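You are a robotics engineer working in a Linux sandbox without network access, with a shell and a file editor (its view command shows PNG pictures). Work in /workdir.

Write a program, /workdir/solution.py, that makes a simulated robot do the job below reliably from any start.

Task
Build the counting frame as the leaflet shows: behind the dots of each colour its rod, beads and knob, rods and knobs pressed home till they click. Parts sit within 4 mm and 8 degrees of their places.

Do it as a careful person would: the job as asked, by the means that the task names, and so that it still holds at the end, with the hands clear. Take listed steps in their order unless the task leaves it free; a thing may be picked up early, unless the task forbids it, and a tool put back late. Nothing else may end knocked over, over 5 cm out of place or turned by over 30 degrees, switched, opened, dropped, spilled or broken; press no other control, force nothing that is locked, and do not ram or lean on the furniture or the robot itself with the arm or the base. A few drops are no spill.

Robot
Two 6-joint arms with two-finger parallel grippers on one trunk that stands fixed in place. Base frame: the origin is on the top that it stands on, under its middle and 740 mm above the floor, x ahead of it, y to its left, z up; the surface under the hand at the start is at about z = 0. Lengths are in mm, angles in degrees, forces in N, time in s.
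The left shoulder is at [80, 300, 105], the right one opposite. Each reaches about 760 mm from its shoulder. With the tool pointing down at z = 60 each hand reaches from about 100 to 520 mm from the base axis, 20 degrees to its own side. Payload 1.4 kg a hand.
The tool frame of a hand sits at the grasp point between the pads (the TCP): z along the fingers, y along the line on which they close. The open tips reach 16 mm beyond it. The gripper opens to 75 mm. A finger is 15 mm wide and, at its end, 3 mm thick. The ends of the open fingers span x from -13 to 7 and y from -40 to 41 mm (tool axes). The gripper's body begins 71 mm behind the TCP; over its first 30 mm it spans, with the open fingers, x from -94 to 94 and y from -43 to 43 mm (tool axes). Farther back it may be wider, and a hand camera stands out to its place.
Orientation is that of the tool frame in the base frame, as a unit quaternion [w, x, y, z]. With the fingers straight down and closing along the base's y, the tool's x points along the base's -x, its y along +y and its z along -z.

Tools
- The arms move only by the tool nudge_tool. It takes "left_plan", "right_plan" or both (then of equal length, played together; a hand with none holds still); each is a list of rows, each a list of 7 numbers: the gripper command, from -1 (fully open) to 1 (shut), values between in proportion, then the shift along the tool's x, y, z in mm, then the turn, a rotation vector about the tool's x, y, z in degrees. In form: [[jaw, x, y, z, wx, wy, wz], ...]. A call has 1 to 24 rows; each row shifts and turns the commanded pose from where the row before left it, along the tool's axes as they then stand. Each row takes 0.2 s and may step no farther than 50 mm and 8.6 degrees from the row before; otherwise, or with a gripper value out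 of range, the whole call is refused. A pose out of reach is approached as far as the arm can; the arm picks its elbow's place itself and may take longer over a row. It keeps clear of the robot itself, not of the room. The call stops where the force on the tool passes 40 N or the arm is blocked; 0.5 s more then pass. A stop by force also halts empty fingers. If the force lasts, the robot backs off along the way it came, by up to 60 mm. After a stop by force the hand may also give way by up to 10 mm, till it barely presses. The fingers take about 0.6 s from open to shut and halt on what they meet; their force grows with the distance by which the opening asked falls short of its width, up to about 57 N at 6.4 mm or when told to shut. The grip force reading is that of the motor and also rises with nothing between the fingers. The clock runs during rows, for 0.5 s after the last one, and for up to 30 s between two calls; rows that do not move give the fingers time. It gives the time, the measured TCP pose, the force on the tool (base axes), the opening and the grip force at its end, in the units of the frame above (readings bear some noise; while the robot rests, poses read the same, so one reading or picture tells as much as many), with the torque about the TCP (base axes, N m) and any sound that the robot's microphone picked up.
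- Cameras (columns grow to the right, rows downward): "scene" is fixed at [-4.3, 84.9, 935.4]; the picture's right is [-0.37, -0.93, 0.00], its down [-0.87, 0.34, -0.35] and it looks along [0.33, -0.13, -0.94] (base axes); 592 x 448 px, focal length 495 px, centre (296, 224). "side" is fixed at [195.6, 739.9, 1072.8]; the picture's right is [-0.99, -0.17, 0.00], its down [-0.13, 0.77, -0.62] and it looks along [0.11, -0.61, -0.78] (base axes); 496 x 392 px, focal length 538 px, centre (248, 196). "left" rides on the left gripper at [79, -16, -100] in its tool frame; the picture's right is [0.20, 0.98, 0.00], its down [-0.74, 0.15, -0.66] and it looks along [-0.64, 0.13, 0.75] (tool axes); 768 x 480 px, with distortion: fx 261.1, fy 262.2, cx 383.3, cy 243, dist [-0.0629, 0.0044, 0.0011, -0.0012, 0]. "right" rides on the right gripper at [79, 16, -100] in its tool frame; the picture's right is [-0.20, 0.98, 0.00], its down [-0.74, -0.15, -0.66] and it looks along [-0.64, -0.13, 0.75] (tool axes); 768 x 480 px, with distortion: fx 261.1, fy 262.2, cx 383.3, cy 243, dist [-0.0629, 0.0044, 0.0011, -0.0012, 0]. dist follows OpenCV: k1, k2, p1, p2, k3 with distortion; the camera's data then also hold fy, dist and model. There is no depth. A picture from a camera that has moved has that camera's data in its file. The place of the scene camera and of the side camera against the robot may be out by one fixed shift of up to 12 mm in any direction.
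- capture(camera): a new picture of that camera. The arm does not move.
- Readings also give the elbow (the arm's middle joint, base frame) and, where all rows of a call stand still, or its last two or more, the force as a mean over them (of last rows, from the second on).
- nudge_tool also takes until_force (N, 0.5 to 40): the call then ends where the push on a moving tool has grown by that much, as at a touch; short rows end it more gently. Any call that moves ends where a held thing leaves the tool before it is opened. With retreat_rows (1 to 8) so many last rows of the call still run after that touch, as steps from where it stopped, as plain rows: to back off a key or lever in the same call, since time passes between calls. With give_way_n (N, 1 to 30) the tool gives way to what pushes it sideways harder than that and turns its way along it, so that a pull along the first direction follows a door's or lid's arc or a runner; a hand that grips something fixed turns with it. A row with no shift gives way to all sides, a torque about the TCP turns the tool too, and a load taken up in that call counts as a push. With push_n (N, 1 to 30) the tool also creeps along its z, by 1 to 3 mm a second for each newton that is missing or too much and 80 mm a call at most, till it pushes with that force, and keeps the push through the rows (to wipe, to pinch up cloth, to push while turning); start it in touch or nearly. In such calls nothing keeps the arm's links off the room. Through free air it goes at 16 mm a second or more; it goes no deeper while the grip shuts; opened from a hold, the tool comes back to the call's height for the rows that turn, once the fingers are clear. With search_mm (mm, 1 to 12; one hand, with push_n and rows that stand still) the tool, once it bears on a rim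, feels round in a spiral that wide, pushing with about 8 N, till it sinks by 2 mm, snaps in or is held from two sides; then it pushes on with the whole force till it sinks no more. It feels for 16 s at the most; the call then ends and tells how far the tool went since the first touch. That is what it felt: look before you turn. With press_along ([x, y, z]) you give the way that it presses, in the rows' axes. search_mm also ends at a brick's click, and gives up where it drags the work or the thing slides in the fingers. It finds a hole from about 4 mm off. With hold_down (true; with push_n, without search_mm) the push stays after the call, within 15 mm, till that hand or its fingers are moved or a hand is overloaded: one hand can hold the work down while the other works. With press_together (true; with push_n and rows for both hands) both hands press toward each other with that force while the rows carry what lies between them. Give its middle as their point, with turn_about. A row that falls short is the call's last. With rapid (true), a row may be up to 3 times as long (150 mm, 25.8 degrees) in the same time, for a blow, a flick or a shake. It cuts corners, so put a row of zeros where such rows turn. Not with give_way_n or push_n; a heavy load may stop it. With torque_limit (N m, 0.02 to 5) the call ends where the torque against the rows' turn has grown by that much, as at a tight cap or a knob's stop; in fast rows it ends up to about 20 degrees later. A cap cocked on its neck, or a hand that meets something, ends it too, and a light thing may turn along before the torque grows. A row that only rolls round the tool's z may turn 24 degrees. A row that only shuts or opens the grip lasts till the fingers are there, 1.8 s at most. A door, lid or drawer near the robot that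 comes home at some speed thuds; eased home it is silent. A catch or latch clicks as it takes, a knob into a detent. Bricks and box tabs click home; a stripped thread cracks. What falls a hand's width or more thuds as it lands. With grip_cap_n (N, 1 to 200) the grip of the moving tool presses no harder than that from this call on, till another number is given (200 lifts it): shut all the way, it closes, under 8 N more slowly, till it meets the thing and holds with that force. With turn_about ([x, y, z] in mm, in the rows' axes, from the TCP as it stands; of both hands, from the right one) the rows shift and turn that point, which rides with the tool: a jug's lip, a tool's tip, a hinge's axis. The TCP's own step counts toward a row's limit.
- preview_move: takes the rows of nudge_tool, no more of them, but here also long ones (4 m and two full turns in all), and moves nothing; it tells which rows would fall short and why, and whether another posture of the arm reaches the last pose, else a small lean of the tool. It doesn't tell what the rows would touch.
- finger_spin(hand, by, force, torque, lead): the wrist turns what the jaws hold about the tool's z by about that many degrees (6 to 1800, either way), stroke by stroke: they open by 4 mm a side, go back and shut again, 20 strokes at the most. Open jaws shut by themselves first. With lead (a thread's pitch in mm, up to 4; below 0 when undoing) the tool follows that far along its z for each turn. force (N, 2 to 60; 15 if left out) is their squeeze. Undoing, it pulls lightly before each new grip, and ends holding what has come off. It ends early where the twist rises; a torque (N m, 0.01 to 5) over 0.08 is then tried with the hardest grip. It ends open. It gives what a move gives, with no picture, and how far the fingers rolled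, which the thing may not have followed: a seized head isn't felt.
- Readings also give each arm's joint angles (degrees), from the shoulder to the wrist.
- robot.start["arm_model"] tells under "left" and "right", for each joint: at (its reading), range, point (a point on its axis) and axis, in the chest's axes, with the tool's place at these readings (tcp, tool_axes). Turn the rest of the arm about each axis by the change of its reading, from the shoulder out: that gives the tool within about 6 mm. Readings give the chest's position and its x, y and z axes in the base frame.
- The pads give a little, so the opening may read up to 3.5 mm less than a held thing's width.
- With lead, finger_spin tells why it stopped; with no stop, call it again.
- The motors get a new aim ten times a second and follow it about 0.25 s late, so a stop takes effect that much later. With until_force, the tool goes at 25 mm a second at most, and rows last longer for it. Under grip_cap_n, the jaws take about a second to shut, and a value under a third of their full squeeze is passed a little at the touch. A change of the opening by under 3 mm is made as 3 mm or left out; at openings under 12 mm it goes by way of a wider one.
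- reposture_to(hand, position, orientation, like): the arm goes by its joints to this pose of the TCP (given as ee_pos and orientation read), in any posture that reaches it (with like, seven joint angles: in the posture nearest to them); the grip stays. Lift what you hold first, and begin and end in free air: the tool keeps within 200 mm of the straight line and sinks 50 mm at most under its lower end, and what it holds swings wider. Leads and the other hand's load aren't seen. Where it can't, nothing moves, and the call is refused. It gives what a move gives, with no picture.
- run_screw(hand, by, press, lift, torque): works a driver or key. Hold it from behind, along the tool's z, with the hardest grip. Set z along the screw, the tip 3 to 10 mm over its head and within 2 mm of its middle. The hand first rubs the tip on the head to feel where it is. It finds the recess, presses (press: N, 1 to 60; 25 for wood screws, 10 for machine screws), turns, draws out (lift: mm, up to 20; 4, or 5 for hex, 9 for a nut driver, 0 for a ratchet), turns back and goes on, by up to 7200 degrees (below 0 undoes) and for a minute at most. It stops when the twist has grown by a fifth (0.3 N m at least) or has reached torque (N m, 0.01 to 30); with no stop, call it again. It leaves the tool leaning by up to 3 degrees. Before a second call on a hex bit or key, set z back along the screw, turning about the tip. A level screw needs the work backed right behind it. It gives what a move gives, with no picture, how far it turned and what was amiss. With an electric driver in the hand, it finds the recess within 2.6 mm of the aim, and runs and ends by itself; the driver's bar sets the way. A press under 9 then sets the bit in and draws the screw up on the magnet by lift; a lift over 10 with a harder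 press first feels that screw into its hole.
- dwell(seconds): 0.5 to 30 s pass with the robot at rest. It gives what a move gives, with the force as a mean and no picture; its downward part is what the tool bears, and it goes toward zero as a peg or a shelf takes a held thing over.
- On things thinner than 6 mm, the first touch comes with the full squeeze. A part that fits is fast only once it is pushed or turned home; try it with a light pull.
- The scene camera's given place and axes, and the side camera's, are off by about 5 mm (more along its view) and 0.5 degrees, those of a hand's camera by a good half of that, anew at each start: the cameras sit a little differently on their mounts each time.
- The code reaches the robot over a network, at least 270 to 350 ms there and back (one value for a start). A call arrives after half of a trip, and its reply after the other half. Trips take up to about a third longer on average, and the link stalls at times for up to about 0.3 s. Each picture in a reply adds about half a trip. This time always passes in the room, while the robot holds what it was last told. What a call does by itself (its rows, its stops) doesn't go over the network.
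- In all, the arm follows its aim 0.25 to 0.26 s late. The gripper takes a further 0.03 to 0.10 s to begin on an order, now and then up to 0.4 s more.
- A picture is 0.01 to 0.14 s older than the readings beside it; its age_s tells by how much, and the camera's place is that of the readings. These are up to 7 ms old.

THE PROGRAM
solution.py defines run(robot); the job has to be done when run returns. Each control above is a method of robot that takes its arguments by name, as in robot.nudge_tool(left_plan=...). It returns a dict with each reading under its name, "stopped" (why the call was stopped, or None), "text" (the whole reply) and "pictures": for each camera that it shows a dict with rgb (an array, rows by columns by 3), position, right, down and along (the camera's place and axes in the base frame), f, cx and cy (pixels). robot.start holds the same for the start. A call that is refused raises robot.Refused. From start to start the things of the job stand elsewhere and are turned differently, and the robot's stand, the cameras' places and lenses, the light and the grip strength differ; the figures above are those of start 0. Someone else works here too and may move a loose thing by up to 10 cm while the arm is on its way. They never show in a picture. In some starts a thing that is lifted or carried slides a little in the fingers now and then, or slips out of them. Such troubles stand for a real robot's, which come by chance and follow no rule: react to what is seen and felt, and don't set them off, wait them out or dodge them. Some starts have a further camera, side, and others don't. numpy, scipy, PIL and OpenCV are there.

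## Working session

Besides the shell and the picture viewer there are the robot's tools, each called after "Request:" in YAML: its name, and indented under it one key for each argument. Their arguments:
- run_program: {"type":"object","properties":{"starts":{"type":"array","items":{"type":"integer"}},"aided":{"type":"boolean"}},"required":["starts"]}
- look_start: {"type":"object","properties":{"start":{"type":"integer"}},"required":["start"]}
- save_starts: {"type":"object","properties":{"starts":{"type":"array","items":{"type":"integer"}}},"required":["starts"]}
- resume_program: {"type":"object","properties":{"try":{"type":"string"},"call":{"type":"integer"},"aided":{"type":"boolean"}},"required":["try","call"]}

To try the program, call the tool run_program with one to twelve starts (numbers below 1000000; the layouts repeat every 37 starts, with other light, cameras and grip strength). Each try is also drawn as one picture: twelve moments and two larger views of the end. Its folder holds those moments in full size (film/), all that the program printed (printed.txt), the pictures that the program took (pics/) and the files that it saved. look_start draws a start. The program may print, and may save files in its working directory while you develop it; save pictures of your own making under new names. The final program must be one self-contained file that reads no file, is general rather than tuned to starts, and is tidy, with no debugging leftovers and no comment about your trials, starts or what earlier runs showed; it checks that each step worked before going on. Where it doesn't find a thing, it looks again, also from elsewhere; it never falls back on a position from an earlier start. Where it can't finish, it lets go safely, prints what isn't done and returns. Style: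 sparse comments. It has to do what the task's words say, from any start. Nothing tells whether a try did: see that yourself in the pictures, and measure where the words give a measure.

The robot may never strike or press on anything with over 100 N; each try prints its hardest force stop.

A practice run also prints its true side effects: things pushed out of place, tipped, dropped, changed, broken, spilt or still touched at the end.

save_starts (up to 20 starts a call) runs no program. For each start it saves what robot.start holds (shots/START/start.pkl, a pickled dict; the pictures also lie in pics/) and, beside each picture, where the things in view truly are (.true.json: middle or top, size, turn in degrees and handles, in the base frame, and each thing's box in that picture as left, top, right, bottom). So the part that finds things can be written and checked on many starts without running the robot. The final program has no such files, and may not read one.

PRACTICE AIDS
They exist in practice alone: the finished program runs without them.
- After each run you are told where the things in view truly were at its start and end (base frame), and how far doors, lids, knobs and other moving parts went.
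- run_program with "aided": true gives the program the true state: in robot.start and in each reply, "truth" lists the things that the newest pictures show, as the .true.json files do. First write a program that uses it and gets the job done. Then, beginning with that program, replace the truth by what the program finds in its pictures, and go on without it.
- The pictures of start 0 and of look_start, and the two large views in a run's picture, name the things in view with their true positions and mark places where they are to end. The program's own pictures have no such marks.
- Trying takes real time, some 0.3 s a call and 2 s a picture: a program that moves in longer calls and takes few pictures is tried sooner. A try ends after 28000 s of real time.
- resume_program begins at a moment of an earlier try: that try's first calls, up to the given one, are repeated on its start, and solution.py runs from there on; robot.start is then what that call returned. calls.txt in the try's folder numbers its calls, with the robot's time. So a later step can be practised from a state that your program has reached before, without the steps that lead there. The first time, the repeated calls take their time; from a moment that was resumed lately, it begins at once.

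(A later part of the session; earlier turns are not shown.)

```bash
cd /workdir && cat p3_arm.py p4_room.py
```

```text
# ---------------------------------------------------------------- the arms

class Trouble(Exception):
    """A step did not work."""


class Arm:
    """One arm. Its methods take true poses and joints; the error model turns them into the motors' own."""
    PARK = np.array([0.0, -28, 74, 60, 0, 0])
    FRICTION = np.array([0.22, 0.7, 0.35, 0.5, 0.35, 0.3])
    STIFFNESS = np.array([80.0, 80, 80, 10, 10, 10])
    BACKLASH = np.array([0.12, 0, 0, 0, 0, 0])
    # Joint offsets (degrees), sag (degrees per N m), and the camera's turn about and shift against the TCP.
    USUAL = np.r_[np.zeros(6), 0, 0.1, 0.3, 0.4, 0.65, 0, np.zeros(6)]
    DOUBT = np.r_[[3.0] * 6, 1e-3, 0.08, 0.15, 0.3, 0.4, 1e-3, [0.35] * 3, [0.6] * 3]

    def __init__(self, robot, side):
        start = robot.start
        self.robot, self.side = robot, side
        self.kin = Kinematics(start["arm_model"][side], np.array(start["chest position"], float))
        self.errors, self.friction = self.USUAL.copy(), self.FRICTION.copy()
        self.opening, self.held, self.taken = 75.0, None, None
        self.read, self.play = 0.0, np.zeros(6)
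        self.take_readings(start)
        self.aim = self.read.copy()
        self.mount = inv(self.kin.forward(self.read)) @ View(start["pictures"][side]).T

    def take_readings(self, reply):
        quaternion = np.roll(reply[self.side + "_orientation"], -1)
        read = self.kin.inverse(pose(reply[self.side + "_ee_pos"], Rotation.from_quat(quaternion).as_matrix()))
        if np.isnan(read).any():
            read = np.delete(reply[self.side + "_joint angles"], 2) - [0, 0, 0, 0, 90, 0]
        self.read, self.play = read, np.clip(self.play + self.read - read, -self.BACKLASH, self.BACKLASH)
        self.width, self.reply = reply[self.side + "_grip_width"], reply
        CALLS.append((reply['time_s'], self.side, self.opening, self.width, reply[self.side + '_grasp_force'], reply[self.side + '_force'], reply[self.side + '_ee_pos'], extra(reply), read, reply[self.side + '_moment'], getattr(self, 'sent', None)))  #DBG
        if extra(reply) and 'pictures' in reply and reply is not self.robot.start: print('   !!', reply['time_s'], extra(reply))  #DBG

    def bend(self, q, errors=None):
        errors = self.errors if errors is None else errors
        return errors[:6] + errors[6:12] * self.kin.loads(q)

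    def lens(self, errors=None):
        """The camera in the tool's frame."""
        errors = self.errors if errors is None else errors
        return pose(errors[15:], rotation(errors[12:15])) @ self.mount

    @property
    def joints(self):
        return self.read + self.play + self.bend(self.read)

    @property
    def tool(self):
        return self.kin.forward(self.joints)

    @property
    def load(self):
        """The held part, in the base frame."""
        return self.held.at(self.tool @ self.held.T)

    def as_read(self, q):
        return q - self.bend(q - self.bend(q))

    def room(self, q):
        return self.kin.room(q - self.errors[:6])

    def link_balls(self, q):
        """Middles and radii of the balls that cover the arm above its hand."""
        _, P, wrist = self.kin.chain(q)
        shoulder, elbow, pitch, centre = np.moveaxis(P[..., None, :], -3, 0)
        s = np.linspace(0.1, 1, 7)[:, None]
        middles = [shoulder + s * (elbow - shoulder), elbow + s * (pitch - elbow),
                   centre + np.array([[0], [35], [68]]) * wrist[..., None, :, 0]]
        return np.concatenate(middles, -2), np.array([40.0] * 6 + [55, 58] + [48] * 6 + [40] * 3)

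    def balls(self, q):
        hand = np.vstack([string([-45, 0, -80], [-45, 0, -170], 70, 50), [[0, 0, -20, 55], [95, 0, -112, 45]]])
        return np.vstack([np.column_stack(self.link_balls(q)), moved(self.kin.forward(q), hand), self.column()])

    def column(self):
        return string(self.kin.foot, self.kin.foot + 105 * UP, 55, 50)

    def send(self, aims, **options):
        """Play these joint aims, one a row."""
        if not (self.kin.room(aims) > -9).all():
            raise Trouble("the %s arm cannot reach there" % self.side)
        jaw = float(np.clip(1 - self.opening / 37.5, -1, 1))
        for i in range(0, len(aims), 24):
            T = self.kin.forward(np.vstack([self.aim, aims[i:i + 24]]))
            steps = inv(T[:-1]) @ T[1:]
            rows = np.c_[np.full(len(steps), jaw), steps[:, :3, 3], rotvec(steps[:, :3, :3])]
            self.sent = aims[i:i + 24][-1].copy()  #DBG
            try:
                self.take_readings(self.robot.nudge_tool(**{self.side + "_plan": rows.tolist()}, **options))
            except self.robot.Refused as refusal:
                self.reset_aim()
                raise Trouble("a move was refused: %s" % refusal)
            self.aim = aims[i:i + 24][-1].copy()
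            if self.reply["stopped"]:
                self.aim = self.read.copy()
                raise Trouble("the %s arm was stopped: %s" % (self.side, self.reply["stopped"]))

    def reset_aim(self):
        self.aim = self.read.copy()
        with contextlib.suppress(self.robot.Refused):
            self.take_readings(self.robot.reposture_to(
                hand=self.side, position=list(self.reply[self.side + "_ee_pos"]),
                orientation=list(self.reply[self.side + "_orientation"]),
                like=list(self.reply[self.side + "_joint angles"])))

    def rows_along(self, path, speed):
        """Joints row by row, eased at both ends."""
        path = np.vstack([self.joints, path])
        if np.isnan(path).any():
            raise Trouble("the %s arm cannot reach there" % self.side)
        T = self.kin.forward(path)
        turned = norm(rotvec(T[:-1, :3, :3].transpose(0, 2, 1) @ T[1:, :3, :3]), axis=1)
        lengths = np.max([norm(np.diff(T[:, :3, 3], axis=0), axis=1), 5.5 * turned,
                          5.5 * abs(np.diff(path, axis=0)).max(1)], 0)
        way = np.r_[0, np.cumsum(lengths + 1e-6)]
        steps = [min(1.5, speed)]
        while 2 * sum(steps) < way[-1]:
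            steps.append(min(steps[-1] * 1.5 + 1, speed))
        marks = np.cumsum(steps + steps[::-1]) * way[-1] / (2 * sum(steps))
        return np.stack([np.interp(marks, way, joint) for joint in path.T], 1)

    def led(self, rows):
        """Aims for these rows, each joint led by as much as friction and backlash hold it back, and its last way."""
        rows, rest, aims = self.as_read(rows), self.read + self.play, []
        lead, way = np.clip(self.aim - rest, -self.friction - self.BACKLASH, self.friction + self.BACKLASH), np.zeros(6)
        for q, following in zip(rows, np.vstack([rows[1:], rows[-1]])):
            going = abs(following - rest) > 0.06
            way = np.where(going, np.sign(following - rest), way)
            lead = np.where(going, way * (self.friction + self.BACKLASH), lead)
            rest = np.where(going, q, rest)
            aims.append(rest + lead)
        return np.array(aims), way

    def follow(self, path, speed=30, free=True):
        """Go along a joint path. In free air, the lag at its end corrects the reckoning of the aim."""
        aims, way = self.led(self.rows_along(path, speed))
        self.send(aims)
        if free:
            surplus = (self.aim - self.read - way * self.friction) * abs(way)
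            self.aim -= surplus - 0.3 * np.clip(surplus, -1, 1)
            self.friction = np.clip(self.friction + 0.1 * way * np.clip(surplus, -1, 1),
                                    0.6 * self.FRICTION, 1.5 * self.FRICTION)

    def glide(self, goal, speed=6, free=True):
        """Go the straight way to a pose."""
        here = self.tool
        shift, spin = goal[:3, 3] - here[:3, 3], rotvec(goal[:3, :3] @ here[:3, :3].T)
        s = np.linspace(0, 1, 2 + int(max(norm(shift) / 8, norm(spin) / 3)))[1:, None]
        self.follow(self.kin.inverse(pose(here[:3, 3] + s * shift, rotation(s * spin) @ here[:3, :3])), speed, free)

    def inch(self, point, *stops):
        """Take this point of the tool through these places by the three stiff joints alone, which is more exact."""
        q, here, rows = self.joints, apply(self.tool, point), []
        for stop in stops:
            rows += list(np.linspace(here, stop, 2 + int(norm(stop - here) / 1.5))[1:]) + [stop]
            here = stop
        rows, path = np.array(rows), np.tile(q, (len(rows), 1))
        for _ in range(3):
            path[:, :3] += (rows - (self.kin.forward(path) @ np.r_[point, 1])[:, :3]) @ inv(self.kin.jacobian(q, point)[:3])
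        self.send(np.c_[self.led(path)[0][:, :3], np.tile(self.aim[3:], (len(path), 1))])

    def lead_for(self, force, point):
        """Degrees by which the aim must lead each joint for the tool to push with this force at this point."""
        return self.kin.jacobian(self.read, point) @ force * 0.0573 * (57.3 / self.STIFFNESS + self.errors[6:12])

    def grip(self, opening, rows=4, **options):
        self.opening = opening
        self.send(np.tile(self.aim, (rows, 1)), **options)

    def look(self):
        view = View(self.robot.capture(camera=self.side)["pictures"][self.side])
        view.T = self.tool @ self.lens()
        return view.hide([apply(self.tool, P) for P in hand_hulls(self.width)], 3)

    def find_fingers(self, views):
        """Correct the camera's place on the hand by where the open fingers show."""
        view = View(dict(self.robot.start["pictures"][self.side], rgb=np.mean([v.rgb for v in views], 0)))
        view.T = self.mount
        outline = functools.partial(finger_outline, self.width)
        start = view.best_of(outline, pose(lattice((12, 1.2), (12, 1.2), (8, 4))), 3)
        fit = view.fit(outline, np.eye(4), [3, 3, 4, 0.02, 0.02, 0.02], start, (5, 3, 2, 2))
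        if fit.share > 0.4:
            self.mount = inv(fit.X)


def fit_errors(arms, groups):
    """Fit the arms' error models to sightings (arm, joints read, fit), grouped by where the board stood."""
    shots = [(k, *shot) for k, group in enumerate(groups) for shot in group]
    guesses = [on_table(group[0][2].T) for group in groups]
    roots = [np.linalg.cholesky(inv(0.1 * inv(fit.information + 1e-3 * np.eye(6)) + np.diag([0.5] * 3 + [0.015] * 3))).T
             for *_, fit in shots]
    split = 18 * len(arms)

    def unpack(x):
        return ({arm: Arm.USUAL + Arm.DOUBT * e for arm, e in zip(arms, x[:split].reshape(-1, 18))},
                [guess @ flat(*b * [30, 30, 6]) for guess, b in zip(guesses, x[split:].reshape(-1, 3))])

    def misfit(x):
        (errors, boards), out = unpack(x), [x]
        for (k, arm, q, fit), root in zip(shots, roots):
            camera = arm.kin.forward(q + arm.bend(q, errors[arm])) @ arm.lens(errors[arm])
            out.append(root @ twist(inv(camera @ fit.X) @ boards[k]))
        return np.concatenate(out)

    x = least_squares(misfit, np.zeros(split + 3 * len(groups)), max_nfev=4).x
    x = least_squares(misfit, x, loss="cauchy", f_scale=2.5, max_nfev=6).x
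    errors, boards = unpack(x)
    for arm in arms:
        arm.errors = errors[arm]
    return boards[-1]


# ---------------------------------------------------------------- the room

class Room:
    """What stands where, and ways for an arm between it all."""
    POLE = string([0, 0, 20], [-60, 0, 700], 50, 60)
    PACE = np.array([7.0, 7, 6, 4, 3.5, 2])

    def __init__(self, arms):
        self.arms, self.board = arms, None
        self.loose, self.fitted, self.rack = [], [], np.zeros((0, 4))
        self.floor, self.back, self.left, self.right = 195.0, 450.0, 900.0, -430.0
        self.random = np.random.default_rng(0)

    def built(self, colour=None):
        """The parts that sit on the board, in the base frame."""
        return [part.at(self.board @ part.T) for part in self.fitted if colour in (None, part.colour)]

    def clearance(self, arm, q, opening, held=None, skip=(), low=False):
        """Least gap round the arm at each posture. low: the fingertips and the held part may go down to the work."""
        hand = hand_balls(round(opening), tuple(arm.mount[:3, 3]))
        tips = hand[:, 2] > -16
        if held is not None:
            hand = np.vstack([hand, held.balls()])
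            tips = np.r_[tips, np.ones(len(hand) - len(tips), bool)]
        T, (links, radii), n = arm.kin.forward(q), arm.link_balls(q), len(hand)
        P = np.concatenate([hand[:, :3] @ T[:, :3, :3].transpose(0, 2, 1) + T[:, None, :3, 3], links], 1)
        x, y, z = np.moveaxis(P, -1, 0)

        def gap_to(balls, points):
            gaps = cdist(points.reshape(-1, 3), balls[:, :3]) - balls[:, 3]
            return gaps.min(1, initial=999).reshape(points.shape[:2])

        others = [other.balls(Arm.PARK if low else other.joints) + [0, 0, 0, 10] for other in self.arms if other is not arm]
        parts = [part.balls() for part in self.loose if part not in skip]
        parts += [moved(self.board, part.balls()) for part in self.fitted if part not in skip]
        gap = np.min([gap_to(np.vstack([self.POLE] + others + parts), P), y - self.right,
                      np.maximum((self.back - x) * 0.85 + z * 0.53, np.minimum(z - 270, self.back + 150 - x))], 0)
        own = np.minimum(gap_to(arm.column(), P[:, :n]), norm(P[:, :n, None] - links[:, None, 1:7:2], axis=3).min(2) - 45)
        gap[:, :n] = np.min([gap[:, :n], own, np.maximum(self.left - y, z - 90)[:, :n]], 0)
        beneath = np.minimum(z[:, :n] - self.floor, gap_to(self.rack, P[:, :n]))
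        if self.board is not None:
            out = abs(apply(inv(self.board), P[:, :n])) - [*BASE_HALF, BASE_TOP]
            beneath = np.minimum(beneath, norm(np.maximum(out, 0), axis=2) + np.minimum(out.max(2), 0))
        gap[:, :n] = np.minimum(gap[:, :n], np.where(tips & low, 99, beneath))
        return (gap - np.r_[hand[:, 3], radii]).min(1)

    def leg(self, a, b):
        return np.linspace(a, b, 2 + int(norm((b - a) * self.PACE) / 7))

    def waypoints(self, arm, ends):
        points = []
        for q in ends:
            T = arm.kin.forward(q)
            ways = unit(np.array([UP, -T[:3, 2], T[:3, 0] - T[:3, 2], T[:3, 0] * [1, 1, 0]]))
            points += list(arm.kin.inverse(shifted(T, np.vstack([ways * 45, ways * 95]))))
            points += [q - [0, lift, 0, 0, 0, 0] for lift in (8, 18, 35)]
        mix = self.random.uniform(-0.1, 1.1, (60, 1)).clip(0, 1)
        spread = self.random.uniform([-12, -50, -20, -15, -10, -10], [12, 0, 25, 15, 10, 10], (60, 6))
        points = np.array(points + [Arm.PARK] + list(ends[0] + mix * (ends[1] - ends[0]) + spread))
        return points[arm.room(points) > 2]

    def route(self, arm, goal, opening):
        """The cheapest way to a posture, as legs (joints, least gap); nearness to things costs much."""
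        def gaps(q):
            return self.clearance(arm, q, opening, arm.held)

        ends = np.array([arm.joints, goal])
        least = min(4, gaps(ends).min() - 1.5)
        nodes = self.waypoints(arm, ends)
        nodes = np.vstack([ends, nodes[gaps(nodes) > max(least, 4)]])
        cost = cdist(nodes * self.PACE, nodes * self.PACE) + 50
        tight = np.full(cost.shape, np.nan)
        for count in itertools.count():
            # Legs are checked only when a way would use them; unchecked ones grow dearer, so the search ends.
            total, before = dijkstra(cost * np.where(np.isnan(tight), 1.03 ** count, 1), indices=0, return_predecessors=True)
            if np.isinf(total[1]) or count > 400:
                raise Trouble("no free way for the %s arm" % arm.side)
            way = [1]
            while way[0]:
                way.insert(0, before[way[0]])
            legs = list(zip(way, way[1:]))
            fresh = [leg for leg in legs if np.isnan(tight[leg])]
            if not fresh:
                return [(nodes[j], tight[i, j]) for i, j in legs]
            for i, j in fresh:
                gap = gaps(self.leg(nodes[i], nodes[j]))
                tight[i, j] = tight[j, i] = gap.min()
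                cost[i, j] += 0.3 * (np.maximum(24 - gap, 0) ** 2).sum() if gap.min() > least else np.inf
                cost[j, i] = cost[i, j]

    def travel(self, arm, goal):
        opening = arm.width if arm.held else max(arm.opening, arm.width)
        for q, gap in self.route(arm, goal, opening):
            arm.follow(self.leg(arm.joints, q)[1:], np.clip(1.5 * gap, 10, 32))

    def burden(self, arm, poses, opening, held=None, skip=()):
        """How awkward each run of tool poses (runs by rows) is; inf where it cannot be done."""
        q = arm.kin.inverse(poses)
        room, out = arm.room(q).min(1), np.full(len(q), np.inf)
        able = room > 2.5
        if able.any():
            gap = self.clearance(arm, q[able].reshape(-1, 6), opening, held, skip, True).reshape(able.sum(), -1).min(1)
            out[able] = (np.maximum(20 - gap, 0) ** 2 / 10 + np.maximum(13 - room[able], 0) ** 2 / 12
                         + (abs(q[able, -1, 4:]) @ [0.04, 0.01]) + np.where(gap > 1, 0, np.inf))
        return out

    def lookouts(self, arm, points, reach, steep, level=False):
        """Free postures from which the hand's camera has these points well in view. level: as at work."""
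        middle = np.mean(points, 0)
        q = self.random.uniform([-30, -35, 40, 35, -55, -100], [30, 60, 130, 80, 55, 100], (40000, 6))
        q[:, 0] += heading(middle - arm.kin.foot)
        T = arm.kin.forward(q)
        cameras = T @ arm.lens()
        sights = (np.array(points)[:, None] - cameras[:, :3, 3])
        x, y, z = np.einsum("nji,pnj->ipn", cameras[:, :3, :3], sights)
        distance = norm(sights.mean(0), axis=1)
        good = (((abs(x) < 1.1 * z) & (y > -0.8 * z) & (y < 0.15 * z)).all(0) & (-sights.mean(0)[:, 2] > steep * distance)
                & (distance > reach[0]) & (distance < reach[1]) & (T[:, 2, 3] > self.floor + 30) & (arm.room(q) > 8))
        q = q[good & (abs(T[:, 2, 1]) < (0.2 if level else 0.7))][:200]
        return q[self.clearance(arm, q, 75, arm.held) > 20] if len(q) else q

    def varied(self, postures, count, besides=()):
        """Some of these postures, as unlike one another as may be."""
        chosen = list(besides) or list(postures[:1])
        while len(chosen) < min(count, len(postures)) + len(besides):
            chosen.append(postures[cdist(postures * self.PACE, np.array(chosen) * self.PACE).min(1).argmax()])
        return chosen[len(besides):]
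```

```bash
cd /workdir && cat p5_job.py
```

```text
# ---------------------------------------------------------------- the job

OPENING = {"rod": 34.0, "bead": 62.0, "knob": 46.0}
RELEASE = {"rod": 30.0, "bead": 54.0, "knob": 40.0}
SQUEEZE = {"rod": 200, "bead": 3, "knob": 200}
HELD_WIDTH = {"rod": (6, 15), "bead": (28, 48), "knob": (22, 32)}
TILTS, YAWS = np.arange(5.0, 50, 5), np.arange(-180.0, 180, 10)
BEST_TILT = {"rod": 15, "bead": 18, "knob": 12}


def leaflet_steps():
    """Each part at its seat in the board's frame, in the leaflet's order."""
    rods = [Part("rod", c, pose(socket(c) - HOLE_DEPTH * UP)) for c in COLOURS[::-1]]
    beads = [Part("bead", c, pose(socket(c) + (i + 0.5) * BEAD_HEIGHT * UP)) for c in COLOURS for i in range(beads_for(c))]
    knobs = [Part("knob", c, pose(rod_top(c) + (KNOB_RADIUS - PEG_LENGTH) * UP)) for c in COLOURS]
    return rods + beads + knobs


def rod_top(colour):
    return socket(colour) + (rod_length(colour) - HOLE_DEPTH) * UP


def entry(step):
    """Where a part first meets what takes it, in the board's frame."""
    return socket(step.colour) if step.kind == "rod" else rod_top(step.colour) + step.below * UP


def grip_height(part):
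    return {"rod": max(rod_length(part.colour) - 50, 47), "bead": 2.0, "knob": 3.5}[part.kind]


def release_height(step, held):
    """A bead is let go where the rod's top comes near the palm."""
    if step.kind != "bead":
        return step.place[2]
    return max(step.place[2] + 2, rod_top(step.colour)[2] - 54 / abs(held.T[2, 2]) - grip_height(step))


def backed(T, back, up):
    """These tool poses, drawn back toward the camera's side and raised."""
    return shifted(T, back * unit(T[..., :3, 0] * [1, 1, 0]) + up * UP)


def grasp_of(part, yaw, tilt):
    return pose(apply(part.T, grip_height(part) * UP), attitude(yaw, tilt))


class Job:
    def __init__(self, robot):
        self.robot = robot
        self.arms = [Arm(robot, side) for side in ("left", "right")]
        self.room, self.steps = Room(self.arms), leaflet_steps()
        self.cameras = [name for name in robot.start["pictures"] if name not in ("left", "right")]
        self.camera_shift = {name: np.zeros(3) for name in self.cameras}
        self.site, self.vacant, self.sightings = None, [], []

    # ------------------------------------------------------------ finding things

    def overview(self, camera):
        view = View(self.robot.capture(camera=camera)["pictures"][camera])
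        view.T = shifted(view.T, self.camera_shift[camera])
        LOG(view, camera)  #DBG
        globe = unit(lattice((1, 1), (1, 1), (1, 1)))
        return view.hide([ball[:3] + ball[3] * globe for arm in self.arms for ball in arm.balls(arm.joints)], 0)

    def park(self, arm):
        if abs(arm.joints - Arm.PARK).max() > 8:
            self.room.travel(arm, Arm.PARK)

    def use(self, arm):
        for other in self.arms:
            if other is not arm:
                self.park(other)

    def fold_arms(self):
        for arm in self.arms:
            here = arm.tool
            outward = here[:3, 3] - arm.kin.foot
            arm.glide(pose(here[:3, 3] * [1, 1, 0] - 50 * unit(outward * [1, 1, 0]) + 260 * UP,
                           attitude(heading(outward), 30)), 20)
            arm.follow([np.r_[arm.joints[0], Arm.PARK[1:]]])
            arm.follow([Arm.PARK])

    def set_board(self, T):
        self.site, self.room.board = T, on_table(T)
        corners = apply(T, lattice((145, 145), (55, 55), (0, 1)))
        self.room.back = max(self.room.back, corners[:, 0].max() + 10)

    def first_sight(self):
        for camera in self.cameras:
            view = self.overview(camera)
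            fit = spot_board(view)
            if fit:
                self.room.right = min(spot_wall(view, fit.T), fit.T[1, 3] - 200)
                return self.set_board(fit.T)
        raise Trouble("the board is not to be seen")

    def board_outline(self, eye):
        taken = [part.colour for part in self.room.fitted]
        return board_outline(eye, [colour for colour in COLOURS if colour not in taken])

    def calibrate(self, low):
        """Look at the board from several postures to learn how far the arms' readings are off."""
        board = self.room.board
        ends = apply(board, [socket("red"), socket("blue")]) if not low else apply(board, [[-50, 0, 36], [50, 0, 36]])
        self.sightings.append([])
        for arm in self.arms[::-1 if low else 1]:
            self.use(arm)
            views = []
            postures = self.room.lookouts(arm, ends, (130, 330) if low else (200, 450), 0.62, low)
            for q in self.room.varied(postures, 5):
                self.room.travel(arm, q)
                views.append(arm.look())
                fit = views[-1].search(self.board_outline, board, [15] * 3 + [5] * 3, views[-1].swung(board, 9, 0.9, 3), 4)
                if fit.share > 0.75:
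                    self.sightings[-1].append((arm, arm.read + arm.play, fit))
            print(arm.side, len(postures), len(self.sightings[-1]), end=' ')  #DBG
            if not low:
                arm.find_fingers(views)
        board = fit_errors(self.arms, self.sightings)
        print('board', twist(inv(self.room.board) @ board)[[0, 1, 5]], 'res', np.array([norm(twist(inv(a.kin.forward(q + a.bend(q)) @ a.lens() @ f.X) @ board)[:3]) for g in self.sightings for a, q, f in g]))  #DBG
        pickle.dump(([[(a.side, q, f.X, f.T, f.information) for a, q, f in g] for g in self.sightings], [a.mount for a in self.arms], {k: v for k, v in self.robot.start.items() if k != 'pictures'}), open('shots.pkl', 'wb'))  #DBG
        self.set_board(board)

    def survey(self):
        """Find every loose part, by the fixed cameras and by both hands' cameras."""
        room, views = self.room, []
        for arm in self.arms:
            self.park(arm)
        for camera in self.cameras:
            view = self.overview(camera)
            fit = spot_board(view.without(room.built()))
            if fit and not self.camera_shift[camera].any():
                self.camera_shift[camera] = room.board[:3, 3] - fit.T[:3, 3]
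                view.T = shifted(view.T, self.camera_shift[camera])
                if camera == self.cameras[0]:
                    room.right = min(spot_wall(view, room.board), room.board[1, 3] - 200)
            views.append(view)
        for arm, side in zip(self.arms, (1, -1)):
            self.use(arm)
            middle = np.array([330, max(room.board[1, 3] + side * 260, room.right + 130), 30])
            for q in room.varied(room.lookouts(arm, middle + [[-110, 0, 0], [130, 0, 40]], (250, 420), 0.7), 3):
                room.travel(arm, q)
                views.append(arm.look())
                LOG(views[-1], 'survey')  #DBG
        self.take_stock([sighting for view in views for sighting in spot_parts(view.without(room.built()))])

    def take_stock(self, sightings):
        """Keep the best supported sightings, as many of each sort as the leaflet still needs."""
        room, votes = self.room, {}
        for rating, part in sorted(sightings, key=lambda sighting: -sighting[0]):
            same = next((p for p in votes if p.name == part.name and norm(p.place - part.place) < 20), part)
            votes[same] = votes.get(same, 0) + rating ** 2
        room.loose = []
        for step in self.steps[len(room.fitted):]:
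            left = max([room.board[1, 3]] + [part.place[1] for part in room.loose])
            fits = [p for p in votes if p.name == step.name and all(norm(p.place - o.place) > 24 for o in room.loose)]
            if fits:
                stray = (lambda p: p.place[1] > left + 50) if step.kind == "knob" else (lambda p: False)
                room.loose.append(max(fits, key=lambda p: votes[p] * (0.2 if stray(p) else 1)))
        places = np.array([part.place for part in room.loose] + [room.board[:3, 3]])
        room.floor, room.back = 24.0, max(room.back, places[:, 0].max() + 35)
        room.left, room.right = places[:, 1].max() + 85, min(room.right, places[:, 1].min() - 45)
        racked = [[*part.place[:2], 7, 28] for part in room.loose if part.kind == "rod"]
        room.rack = np.vstack([room.rack] + racked)
        print('stock', len(room.loose), [(p.name, round(float(votes[p]), 1)) for p in room.loose if votes[p] < 1], 'rest', [(p.name, round(float(v), 1)) for p, v in votes.items() if p not in room.loose and v > .3], np.array([room.left, room.right, room.back]))  #DBG

    # ------------------------------------------------------------ choosing grasps

    def pick_burdens(self, arm, part):
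        """For each tilt and yaw of the hand."""
        grasps = grasp_of(part, YAWS, TILTS[:, None]).reshape(-1, 4, 4)
        away = backed(grasps, 45, 25) if part.kind == "rod" else backed(grasps, 10, 50)
        runs = np.stack([away, shifted(grasps, 30 * UP), grasps], 1)
        return self.room.burden(arm, runs, OPENING[part.kind], skip=[part]).reshape(len(TILTS), -1)

    def placing(self, arm, held, step):
        """The easiest way to fit a held part: burden, tool pose at the entry, and how far to go down from there."""
        poses = pose(apply(self.room.board, entry(step)), turn(2, YAWS)) @ inv(held.T)
        column = [part for part in self.room.fitted if part.colour == step.colour]
        full, ways = entry(step)[2] - release_height(step, held), []
        for depth in [full] + [full - less for less in (12, 24, 36) if step.kind == "bead" and full - less > 22]:
            runs = np.stack([shifted(poses, z * UP) for z in (16, -depth / 2, -depth)], 1)
            burdens = self.room.burden(arm, runs, RELEASE[step.kind], held, column) + (full - depth) / 4
            ways.append((burdens.min(), poses[burdens.argmin()], depth))
            if burdens.min() < 8:
                break
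        return min(ways, key=lambda way: way[0])

    def choose(self, step):
        """The easiest grasp for a step: burden, arm, part, attitude, and a spot to pass it by, if that is easier."""
        def best(arm, part, onward, via=None):
            total = self.pick_burdens(arm, part) + onward[:, None]
            i, j = np.unravel_index(total.argmin(), total.shape)
            return total[i, j], arm, part, attitude(YAWS[j], TILTS[i]), via

        holds = [step.at(inv(grasp_of(step.at(np.eye(4)), 0, tilt))) for tilt in TILTS]
        placing = {arm: np.array([self.placing(arm, held, step)[0] for held in holds])
                   + ((TILTS - BEST_TILT[step.kind]) / 12) ** 2 for arm in self.arms}
        parts = [part for part in self.room.loose if part.name == step.name]
        options = [best(arm, part, placing[arm]) for arm in self.arms for part in parts]
        if options and step.kind != "rod" and min(option[0] for option in options) > 25:
            spots = [step.at(pose([*xy, TRAY_FLOOR + step.below])) for xy in self.vacant
                     if all(norm(part.place[:2] - xy) > 60 for part in self.room.loose)]
            for spot, arm in itertools.product(spots, self.arms):
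                onward = min(best(second, spot, placing[second])[0] for second in self.arms) + 12
                options += [best(arm, part, onward + self.pick_burdens(arm, spot).min(1), spot) for part in parts]
        return min(options, key=lambda option: option[0], default=(np.inf,))
```

```bash
cd /workdir && cat p6_work.py xd.py dbg.py e1.py
```

```text
    # ------------------------------------------------------------ looking closely

    def sight_part(self, arm, part, reach):
        """Bring a loose part's place up to date by the hand's camera."""
        view = arm.look()
        fit = sight_racked(view, part) if part.kind == "rod" else sight_loose(view, part, reach)
        LOG(view, 'part %s %.2f %.2f' % (part.name, fit.share, fit.shown), (part, fit))  #DBG
        if fit.share < 0.55 or fit.shown < 0.3:
            self.room.loose.remove(part)
            raise Trouble("the %s is not where it was" % part.name)
        print('  seen', fit.T[:3, 3] - part.place, round(fit.share, 2), round(fit.shown, 2), fit.T[:2, 2] * 57 if part.kind == 'rod' else '')  #DBG
        part.T = fit.T if part.kind == "rod" else pose(fit.T[:3, 3])

    def sight_held(self, arm, view):
        """Bring the held part's place in the hand up to date; it may have slid or swung since it was taken."""
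        held, tool = arm.held, arm.tool
        if held.kind == "rod":
            foot = -inv(held.T)[2, 3] * UP
            outline = functools.partial(rod_outline, held.colour, foot=foot, high=-foot[2] - 18)
            T, G = tool @ held.T @ pose(-foot), lattice((16, 1), (16, 0.7))
            guesses = T @ pose(G[:, :1] * UP) @ pose([0, 0, 0], turn(1, G[:, 1]))
            view = view.whole()
            start = guesses[np.argmax(view.match(lambda eye: outline(eye)[2:], guesses, 3) - norm(G, axis=1) / 12)]
            fit = view.fit(outline, T, [0.4, 0.6, 6, 0.7, 6, 0.01], start, (3, 2, 2), 1)
        else:
            foot, T = np.zeros(3), tool @ held.T
            squash = np.array([1, min((arm.width + 2) / (2 * held.radius), 1) if held.kind == "bead" else 1, 1])

            def outline(eye):
                return [(kind, P * squash, N) for kind, P, N in held.outline(eye)]

            start = view.best_of(outline, T @ pose(lattice((8, 1), (0, 1), (8, 1))))
            fit = view.fit(outline, tool @ arm.taken, [1.5, 1, 1.5, 0.01, 0.01, 0.01], start, (4, 3, 2), 0.15)
        LOG(view, 'held %s %.2f %.2f' % (held.name, fit.share, fit.shown), (held, fit))  #DBG
        if fit.share < 0.3:
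            raise Trouble("the %s does not sit in the hand as it should" % held.name)
        held.T = inv(tool) @ fit.T @ pose(foot)

    def sight_board(self, view, reach):
        view = view.without(self.room.built())
        fit = view.search(self.board_outline, self.site, [4, 4, 3, 0.6, 0.6, 1.5], view.swung(self.site, reach, 0.6), 3)
        if fit.found > 30 and fit.share > 0.6:
            self.set_board(fit.T)
            return True
        print('  board lost', fit.found, fit.seen)  #DBG
        return False

    def sight_entry(self, arm, step, reach=2, touching=False):
        """Where the held part has to come down, seen in the same picture as the part itself."""
        view = arm.look()
        if touching:
            LOG(view, 'touch')  #DBG
        else:
            self.sight_held(arm, view)
        view = view.without([arm.load])
        seen = self.sight_board(view, reach)
        if step.kind == "rod":
            if not seen:
                raise Trouble("the board is not where it was")
            return apply(self.site, entry(step))

        def outline(eye):
            shaft = tube_outline(step.colour, eye, np.zeros(3), ROD_RADIUS, -40, -PEG_LENGTH, [])
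            return peg_outline(step.colour, eye) + (shaft if step.kind == "bead" else [])

        top = self.site @ pose(rod_top(step.colour))
        peg = view.fit(outline, top, [3, 3, 0.3, 0.3, 0.3, 0.01], view.best_of(outline, around(top, 6, 1), 2.5), (3, 2, 2), 0.5)
        print('  peg', peg.T[:3, 3] - top[:3, 3], peg.found, peg.seen)  #DBG
        if peg.found >= 10 and peg.share > 0.55:
            top = peg.T
        elif not seen:
            raise Trouble("the %s rod is not where it was" % step.colour)
        return top[:3, 3] + step.below * UP

    # ------------------------------------------------------------ handling

    def approach(self, arm, goal, standoffs, skip):
        """Travel to the first easy one of these standoffs (back, up) from a pose."""
        runs = np.array([[backed(goal, back * s, up * (0.6 + 0.4 * s)) for s in (0.3, 0.65, 1)] for back, up in standoffs])
        burdens = self.room.burden(arm, runs, arm.opening if arm.held is None else arm.width, arm.held, skip)
        if np.isinf(burdens).all():
            raise Trouble("no room to approach")
        self.room.travel(arm, arm.kin.inverse(runs[np.argmin(burdens + 3 * np.arange(len(runs))), -1]))

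    def pick(self, arm, part, R):
        def grasp():
            return pose(apply(part.T, grip_height(part) * UP), R)

        self.use(arm)
        arm.opening = OPENING[part.kind]
        self.approach(arm, grasp(), [(65, 30), (45, 25)] if part.kind == "rod" else [(25, 70), (10, 50)], [part])
        self.sight_part(arm, part, 16)
        arm.glide(backed(grasp(), 28, 8) if part.kind == "rod" else backed(grasp(), 4, 28), 10)
        self.sight_part(arm, part, 4)
        arm.glide(grasp())
        for _ in range(3):
            if part.kind != "rod":
                self.sight_part(arm, part, 2)
            miss = apply(inv(arm.tool), grasp()[:3, 3])
            if norm(miss / [2.0, 0.8, 2.0]) < 1:
                break
            arm.inch(np.zeros(3), grasp()[:3, 3])
        before = inv(arm.tool) @ part.T
        SQUEEZE['bead'] = {'red': 3.5, 'yellow': 4, 'green': 5, 'blue': 6}[part.colour]  #DBG
        arm.grip(0, 8, grip_cap_n=SQUEEZE[part.kind])
        say(arm, 'shut %s' % before[:3, 3])  #DBG
        if not HELD_WIDTH[part.kind][0] < arm.width < HELD_WIDTH[part.kind][1]:
            raise Trouble("the fingers missed the %s" % part.name)
        axis = unit(before[:3, 2] * [1, 0, 1])
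        origin = apply(before, grip_height(part) * UP) * [1, 0, 1] - grip_height(part) * axis
        arm.held = part.at(pose(origin, np.c_[np.cross([0, 1, 0], axis), [0, 1, 0], axis]))
        arm.taken = arm.held.T
        self.room.loose.remove(part)
        if part.kind == "bead":
            self.vacant.append(part.place[:2])
        arm.glide(shifted(arm.tool, 32 * part.T[:3, 2]), 5, False)
        self.sight_held(arm, arm.look())
        print('  held', arm.held.place - origin, angle(axis, arm.held.T[:3, 2]))  #DBG

    def let_go(self, arm):
        kind, arm.held = arm.held.kind, None
        arm.grip(RELEASE[kind], 5)

    def set_down(self, arm, spot):
        poses = pose(spot.place, turn(2, YAWS)) @ inv(arm.held.T)
        runs = np.stack([backed(poses, 10, 50), poses], 1)
        goal = poses[self.room.burden(arm, runs, RELEASE[spot.kind], arm.held).argmin()]
        self.approach(arm, goal, [(10, 50)], [])
        arm.glide(shifted(goal, -UP), 4, False)
        self.let_go(arm)
        self.room.loose.append(spot)
        arm.glide(backed(goal, 10, 50))

    def hover(self, arm, step, goal, height):
        """Bring the held part upright over its entry, which is returned."""
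        target = self.sight_entry(arm, step, 5)
        for z in (height + 8, height):
            upright = align(goal[:3, :3] @ arm.held.T[:3, 2], self.site[:3, 2]) @ goal[:3, :3]
            arm.glide(pose(target + z * UP - upright @ arm.held.place, upright), 6)
            target = self.sight_entry(arm, step)
            print('  hover', arm.load.place - target)  #DBG
        return target

    def feel_in(self, arm, step, target):
        """Touch down again and again, each time corrected by what the picture shows, till the part goes in."""
        bias = np.zeros(3)
        for attempt in range(30):
            ahead = unit((target - apply(arm.tool, arm.lens()[:3, 3])) * [1, 1, 0])
            spot = target + (0, 1, -1, 2, -2, 0.5, -0.5, 1.5, -1.5, 3)[attempt % 10] * ahead
            arm.inch(arm.held.place, spot + bias + 3 * UP, spot + bias - 7 * UP)
            moved_by = self.sight_entry(arm, step) - target
            miss = arm.load.place - target - moved_by
            print('  tap', attempt, 'along/side/z', np.array([miss @ ahead, miss @ np.cross(UP, ahead), miss[2]]), 'aim', round((spot - target) @ ahead, 1), 'F', arm.reply[arm.side + '_force'][2], 'IN' if miss[2] < -4 else '')  #DBG
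            if miss[2] < -4:
                return target + moved_by
            bias -= 0.5 * (arm.load.place - spot - moved_by) * [1, 1, 0]
            arm.inch(arm.held.place, arm.load.place + 5 * UP)
            target = self.sight_entry(arm, step)
        raise Trouble("the %s does not find its way in" % step.name)

    def press_home(self, arm, step):
        """Raise the downward push step by step till the part clicks."""
        point, rest, forces = arm.held.place, arm.aim.copy(), [0]
        try:
            for force in (5, 9, 13, 17, 22, 27, 32, 37):
                pushes = np.r_[np.linspace(forces[-1], force, 5), force, force]
                forces.append(force)
                with contextlib.suppress(Trouble):
                    arm.send(rest + pushes[:, None] * arm.lead_for(-UP, point))
                say(arm, '  press %d' % force)  #DBG
                if "heard:" in arm.reply["text"] and "snap" in arm.reply["text"]:
                    return True
            return False
        finally:
            arm.send(np.linspace(arm.aim, arm.as_read(arm.joints), 6))

    def fit(self, arm, step):
        burden, goal, depth = self.placing(arm, arm.held, step)
        if np.isinf(burden):
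            raise Trouble("no room to fit the %s" % step.name)
        column = [part for part in self.room.fitted if part.colour == step.colour]
        self.approach(arm, goal, [(55, 30), (30, 26), (0, 24), (0, 16)], column)
        target = self.hover(arm, step, goal, 6)
        if step.kind == "bead":
            arm.inch(arm.held.place, target + 4 * UP, target - 8 * UP)
            arm.glide(shifted(arm.tool, target - depth * UP - arm.load.place), 3, False)
            say(arm, '  down %s' % (arm.load.place - target + depth * UP))  #DBG
        else:
            target = self.feel_in(arm, step, target)
            arm.glide(shifted(arm.tool, (target[2] - depth + 4 - arm.load.place[2]) * UP), 2, False)
            if not self.press_home(arm, step):
                raise Trouble("the %s did not click" % step.name)
            print('  home', arm.load.place - target + depth * UP)  #DBG
        self.let_go(arm)
        self.room.fitted.append(step)
        LOG(arm.look(), 'let go')  #DBG

    def do(self, step):
        for _ in range(2):
            for arm in self.arms:
                if arm.held:
                    return self.fit(arm, step)
            burden, *grasp = self.choose(step)
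            if np.isinf(burden):
                raise Trouble("no %s is within reach" % step.name)
            arm, part, R, via = grasp
            print('==', step.name, arm.side, 'burden %.0f tilt %.0f' % (burden, angle(R[:, 2], -UP)), 'via' if via else '', CALLS[-1][0], part.place)  #DBG
            self.pick(arm, part, R)
            if via is None:
                return self.fit(arm, step)
            self.set_down(arm, via)

    def recover(self):
        for arm in self.arms:
            if arm.held:
                try:
                    self.sight_held(arm, arm.look())
                except Trouble:
                    self.let_go(arm)
            elif arm.opening < 20:
                arm.grip(50)
        self.survey()

    def build(self):
        self.fold_arms()
        self.first_sight()
        self.calibrate(False)
        self.survey()
        self.calibrate(True)
        troubles = 0
        while len(self.room.fitted) < len(self.steps) and troubles < 4:
            try:
                self.do(self.steps[len(self.room.fitted)])
            except Trouble as trouble:
                print("TROUBLE", trouble, CALLS[-1][0], len(LOGS))
                troubles += 1
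                self.recover()
        for arm in self.arms:
            self.park(arm)


def run(robot):
    try:  #DBG
        Job(robot).build()
    finally:  #DBG
        pickle.dump(LOGS, open('log.pkl', 'wb'))  #DBG
        pickle.dump(CALLS, open('calls.pkl', 'wb'))  #DBG
import pickle  #DBG
np.set_printoptions(precision=1, suppress=True, linewidth=200)  #DBG
LOGS, CALLS = [], []  #DBG
def LOG(view, tag, what=None):  #DBG
    LOGS.append(dict(tag=tag, time=CALLS[-1][0], png=cv2.imencode('.png', view.raw[..., ::-1])[1].tobytes(), T=view.T, focal=view.focal, middle=view.middle, dist=view.dist, what=what and (what[0].kind, what[0].colour, what[1].T)))  #DBG
def extra(r):  #DBG
    return [l for l in r.get('text', '').split('\n') if l and not l.startswith(('stops so far', 'left_', 'right_', 'chest', 'time_s', 'left joints', 'right joints'))]  #DBG
def say(a, tag):  #DBG
    r = a.reply  #DBG
    print(tag, 'p', a.tool[:3, 3], 'F', r[a.side + '_force'], 'w', a.width, 'g', r[a.side + '_grasp_force'])  #DBG
OUT = open('debug.txt', 'a') if __name__ != 'solution' and __name__ != '__main__' else None  #DBG
show = print  #DBG
def print(*a, **k):  #DBG
    show(*a, **k, file=OUT, flush=True)  #DBG
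    if OUT and str(a[0]).startswith(('TROUBLE', 'Not done')): show(*[str(x)[:110] for x in a])  #DBG
exec(''.join(open(f).read() for f in ('p1_geom.py','xd.py','p2_vision.py','p3_arm.py','p4_room.py','p5_job.py','p6_work.py')))
from mont import load,S
from ana import grid
import glob,pickle
def log(run,s='*'):
    L=pickle.load(open(glob.glob(f'runs/{run:03d}_start{s}/log.pkl')[0],'rb'))
    return L
def bgr(e): return cv2.imdecode(np.frombuffer(e['png'],np.uint8),1)
def view(e):
    T=e['T'];return View(dict(rgb=bgr(e)[...,::-1],f=e['focal'][0],fy=e['focal'][1],cx=e['middle'][0]+.5,cy=e['middle'][1]+.5,dist=e['dist'],right=T[:3,0],down=T[:3,1],along=T[:3,2],position=T[:3,3]))
def crop(e,box,k): return cv2.resize(np.ascontiguousarray(bgr(e)[box[1]:box[3],box[0]:box[2]]),None,fx=k,fy=k,interpolation=cv2.INTER_CUBIC if k>1 else cv2.INTER_AREA)
def draw(v,im,outline,T,col=(255,0,255),k=1,o=(0,0)):
    for kind,P,N in outline(apply(inv(T),v.T[:3,3])):
        if len(P):
          for u in (v.project(apply(T,P))-o+.5)*k-.5: cv2.circle(im,tuple(np.rint(u*8).astype(int).tolist()),8,col,-1,cv2.LINE_AA,3)
def sheet(L,box=None,k=.55,n=3,name='v/a.png'):
    ims=[]
    for e in L:
        im=crop(e,box,k) if box else cv2.resize(bgr(e),(int(768*k),int(480*k)),interpolation=cv2.INTER_AREA)
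        cv2.putText(im,e['tag'],(4,16),0,.5,(255,0,255),2);ims.append(im)
    cv2.imwrite(name,grid(ims,n))
import json,os
def pics(run,s,cam=None):
    fs=sorted([f for f in glob.glob(f'runs/{run:03d}_start{s}/pics/*.json') if '/000_' not in f and 'true' not in f],key=lambda f:int(os.path.basename(f).split('_')[0]))
    return [f for f in fs if cam is None or any(c in os.path.basename(f) for c in cam)]
def pic(f):
    j=json.load(open(f));j['rgb']=cv2.imread(f[:-4]+'png')[...,::-1];return j
class Mock:
    def __init__(s,n): s.start=pickle.load(open(f'shots/{n}/start.pkl','rb'))
def replay(arm,f,mount0):
    """view with the arm set to the readings of picture file f"""
    j=pic(f);v=View(j);arm.read=arm.kin.inverse(v.T@inv(mount0));arm.aim=arm.read.copy();arm.play=np.zeros(6)
    v.T=arm.kin.forward(arm.read+arm.bend(arm.read))@arm.lens()
    return v.hide([apply(v.T@inv(arm.lens()),P) for P in hand_hulls(arm.width)],3)


def trial(self, arm, step, goal, lean, way, da, ds, start, depth, drag, sink):
    """way: -1 drag toward the camera, +1 away"""
    target = self.sight_entry(arm, step, 3)
    ahead = unit(-goal[:3, 0] * [1, 1, 0]); side = np.cross(UP, ahead); A = np.array([ahead, side, UP])
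    w = way * ahead
    tip = w if step.kind == 'rod' else -w
    axis = unit(self.site[:3, 2] + np.tan(np.radians(lean)) * tip)
    off = da * ahead + ds * side - start * w
    for z in (7, 6):
        R = align(goal[:3, :3] @ arm.held.T[:3, 2], axis) @ goal[:3, :3]
        if z == 7:
            arm.glide(pose(target + off + z * UP - R @ arm.held.place, R), 5)
        else:
            arm.inch(arm.held.place, target + off + z * UP)
        target = self.sight_entry(arm, step)
    h = A @ (arm.load.place - target)
    spot = target + off
    arm.inch(arm.held.place, spot + 3 * UP, spot - depth * UP)
    t = self.sight_entry(arm, step, 3, True)
    p1 = A @ (arm.load.place - t); f1 = arm.reply[arm.side + '_force'][2]
    if drag:
        aim = arm.aim.copy()
        J = arm.kin.jacobian(arm.read, arm.held.place)[:3]
        dq = (drag * w - sink * UP) @ inv(J)
        dq += np.sign(dq) * arm.friction[:3] - np.clip(arm.aim - arm.read, -arm.friction, arm.friction)[:3]
        arm.send(aim + np.linspace(0, 1, 16)[1:, None] * np.r_[dq, 0, 0, 0])
        t = self.sight_entry(arm, step, 3, True)
    p2 = A @ (arm.load.place - t); f2 = arm.reply[arm.side + '_force'][2]
    R = align(arm.tool[:3, :3] @ arm.held.T[:3, 2], self.site[:3, 2]) @ arm.tool[:3, :3]
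    arm.glide(pose(arm.load.place + 0.5 * w - 8 * UP - R @ arm.held.place, R), 2, False)
    t = self.sight_entry(arm, step, 3, True)
    p3 = A @ (arm.load.place - t); f3 = arm.reply[arm.side + '_force'][2]
    held = arm.held.T.copy()
    arm.glide(shifted(arm.tool, (8 - p3[2]) * UP), 3)
    self.sight_held(arm, arm.look())
    print('TRIAL', step.kind, 'lean %d way %d da %.1f ds %.1f' % (lean, way, da, ds), 'h', h, 'p1', p1, f1, 'p2', p2, f2, 'p3', p3, f3, 'slip', (arm.held.T - held)[:3, 3], 'IN' if p3[2] < -5 else '--', 'snap' if any('snap' in str(c[7]) for c in CALLS[-6:]) else '')


def feel_in(self, arm, step, target):
    goal = arm.tool
    if step.colour == ('blue' if step.kind == 'rod' else 'red'):
        offs = [(0, 0), (1.5, 0), (-1.5, 0), (0, 1), (0, -1), (0, 2), (0, -2)]
        for lean, way, start, depth, drag, sink in [(0, 1, 0, 4, 0, 0), (7, -1, 3, 3, 10, 3), (7, 1, 3, 2, 10, 2), (0, -1, 3, 3, 10, 3)]:
            for da, ds in offs:
                trial(self, arm, step, goal, lean, way, da, ds, start, depth, drag, sink)
        if step.kind == 'knob':
            raise SystemExit
    for k in range(12):
        target = self.hover(arm, step, goal, 6)
        ahead = unit(-goal[:3, 0] * [1, 1, 0])
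        spot = target + (0, -1, 1, -2, 2, 0)[k % 6] * ahead
        arm.inch(arm.held.place, spot + 3 * UP, spot - 8 * UP)
        t = self.sight_entry(arm, step, 3, True)
        print('  tap', arm.load.place - t)
        if (arm.load.place - t)[2] < -4:
            return t
        arm.glide(shifted(arm.tool, 10 * UP), 3)
    raise SystemExit


Job.feel_in = feel_in
old_steps = leaflet_steps
leaflet_steps = lambda: [old_steps()[0], old_steps()[3], old_steps()[14]] + old_steps()[1:3] + old_steps()[4:14] + old_steps()[15:]
old_run = run
def run(robot):
    try:
        old_run(robot)
    except SystemExit:
        pass
```

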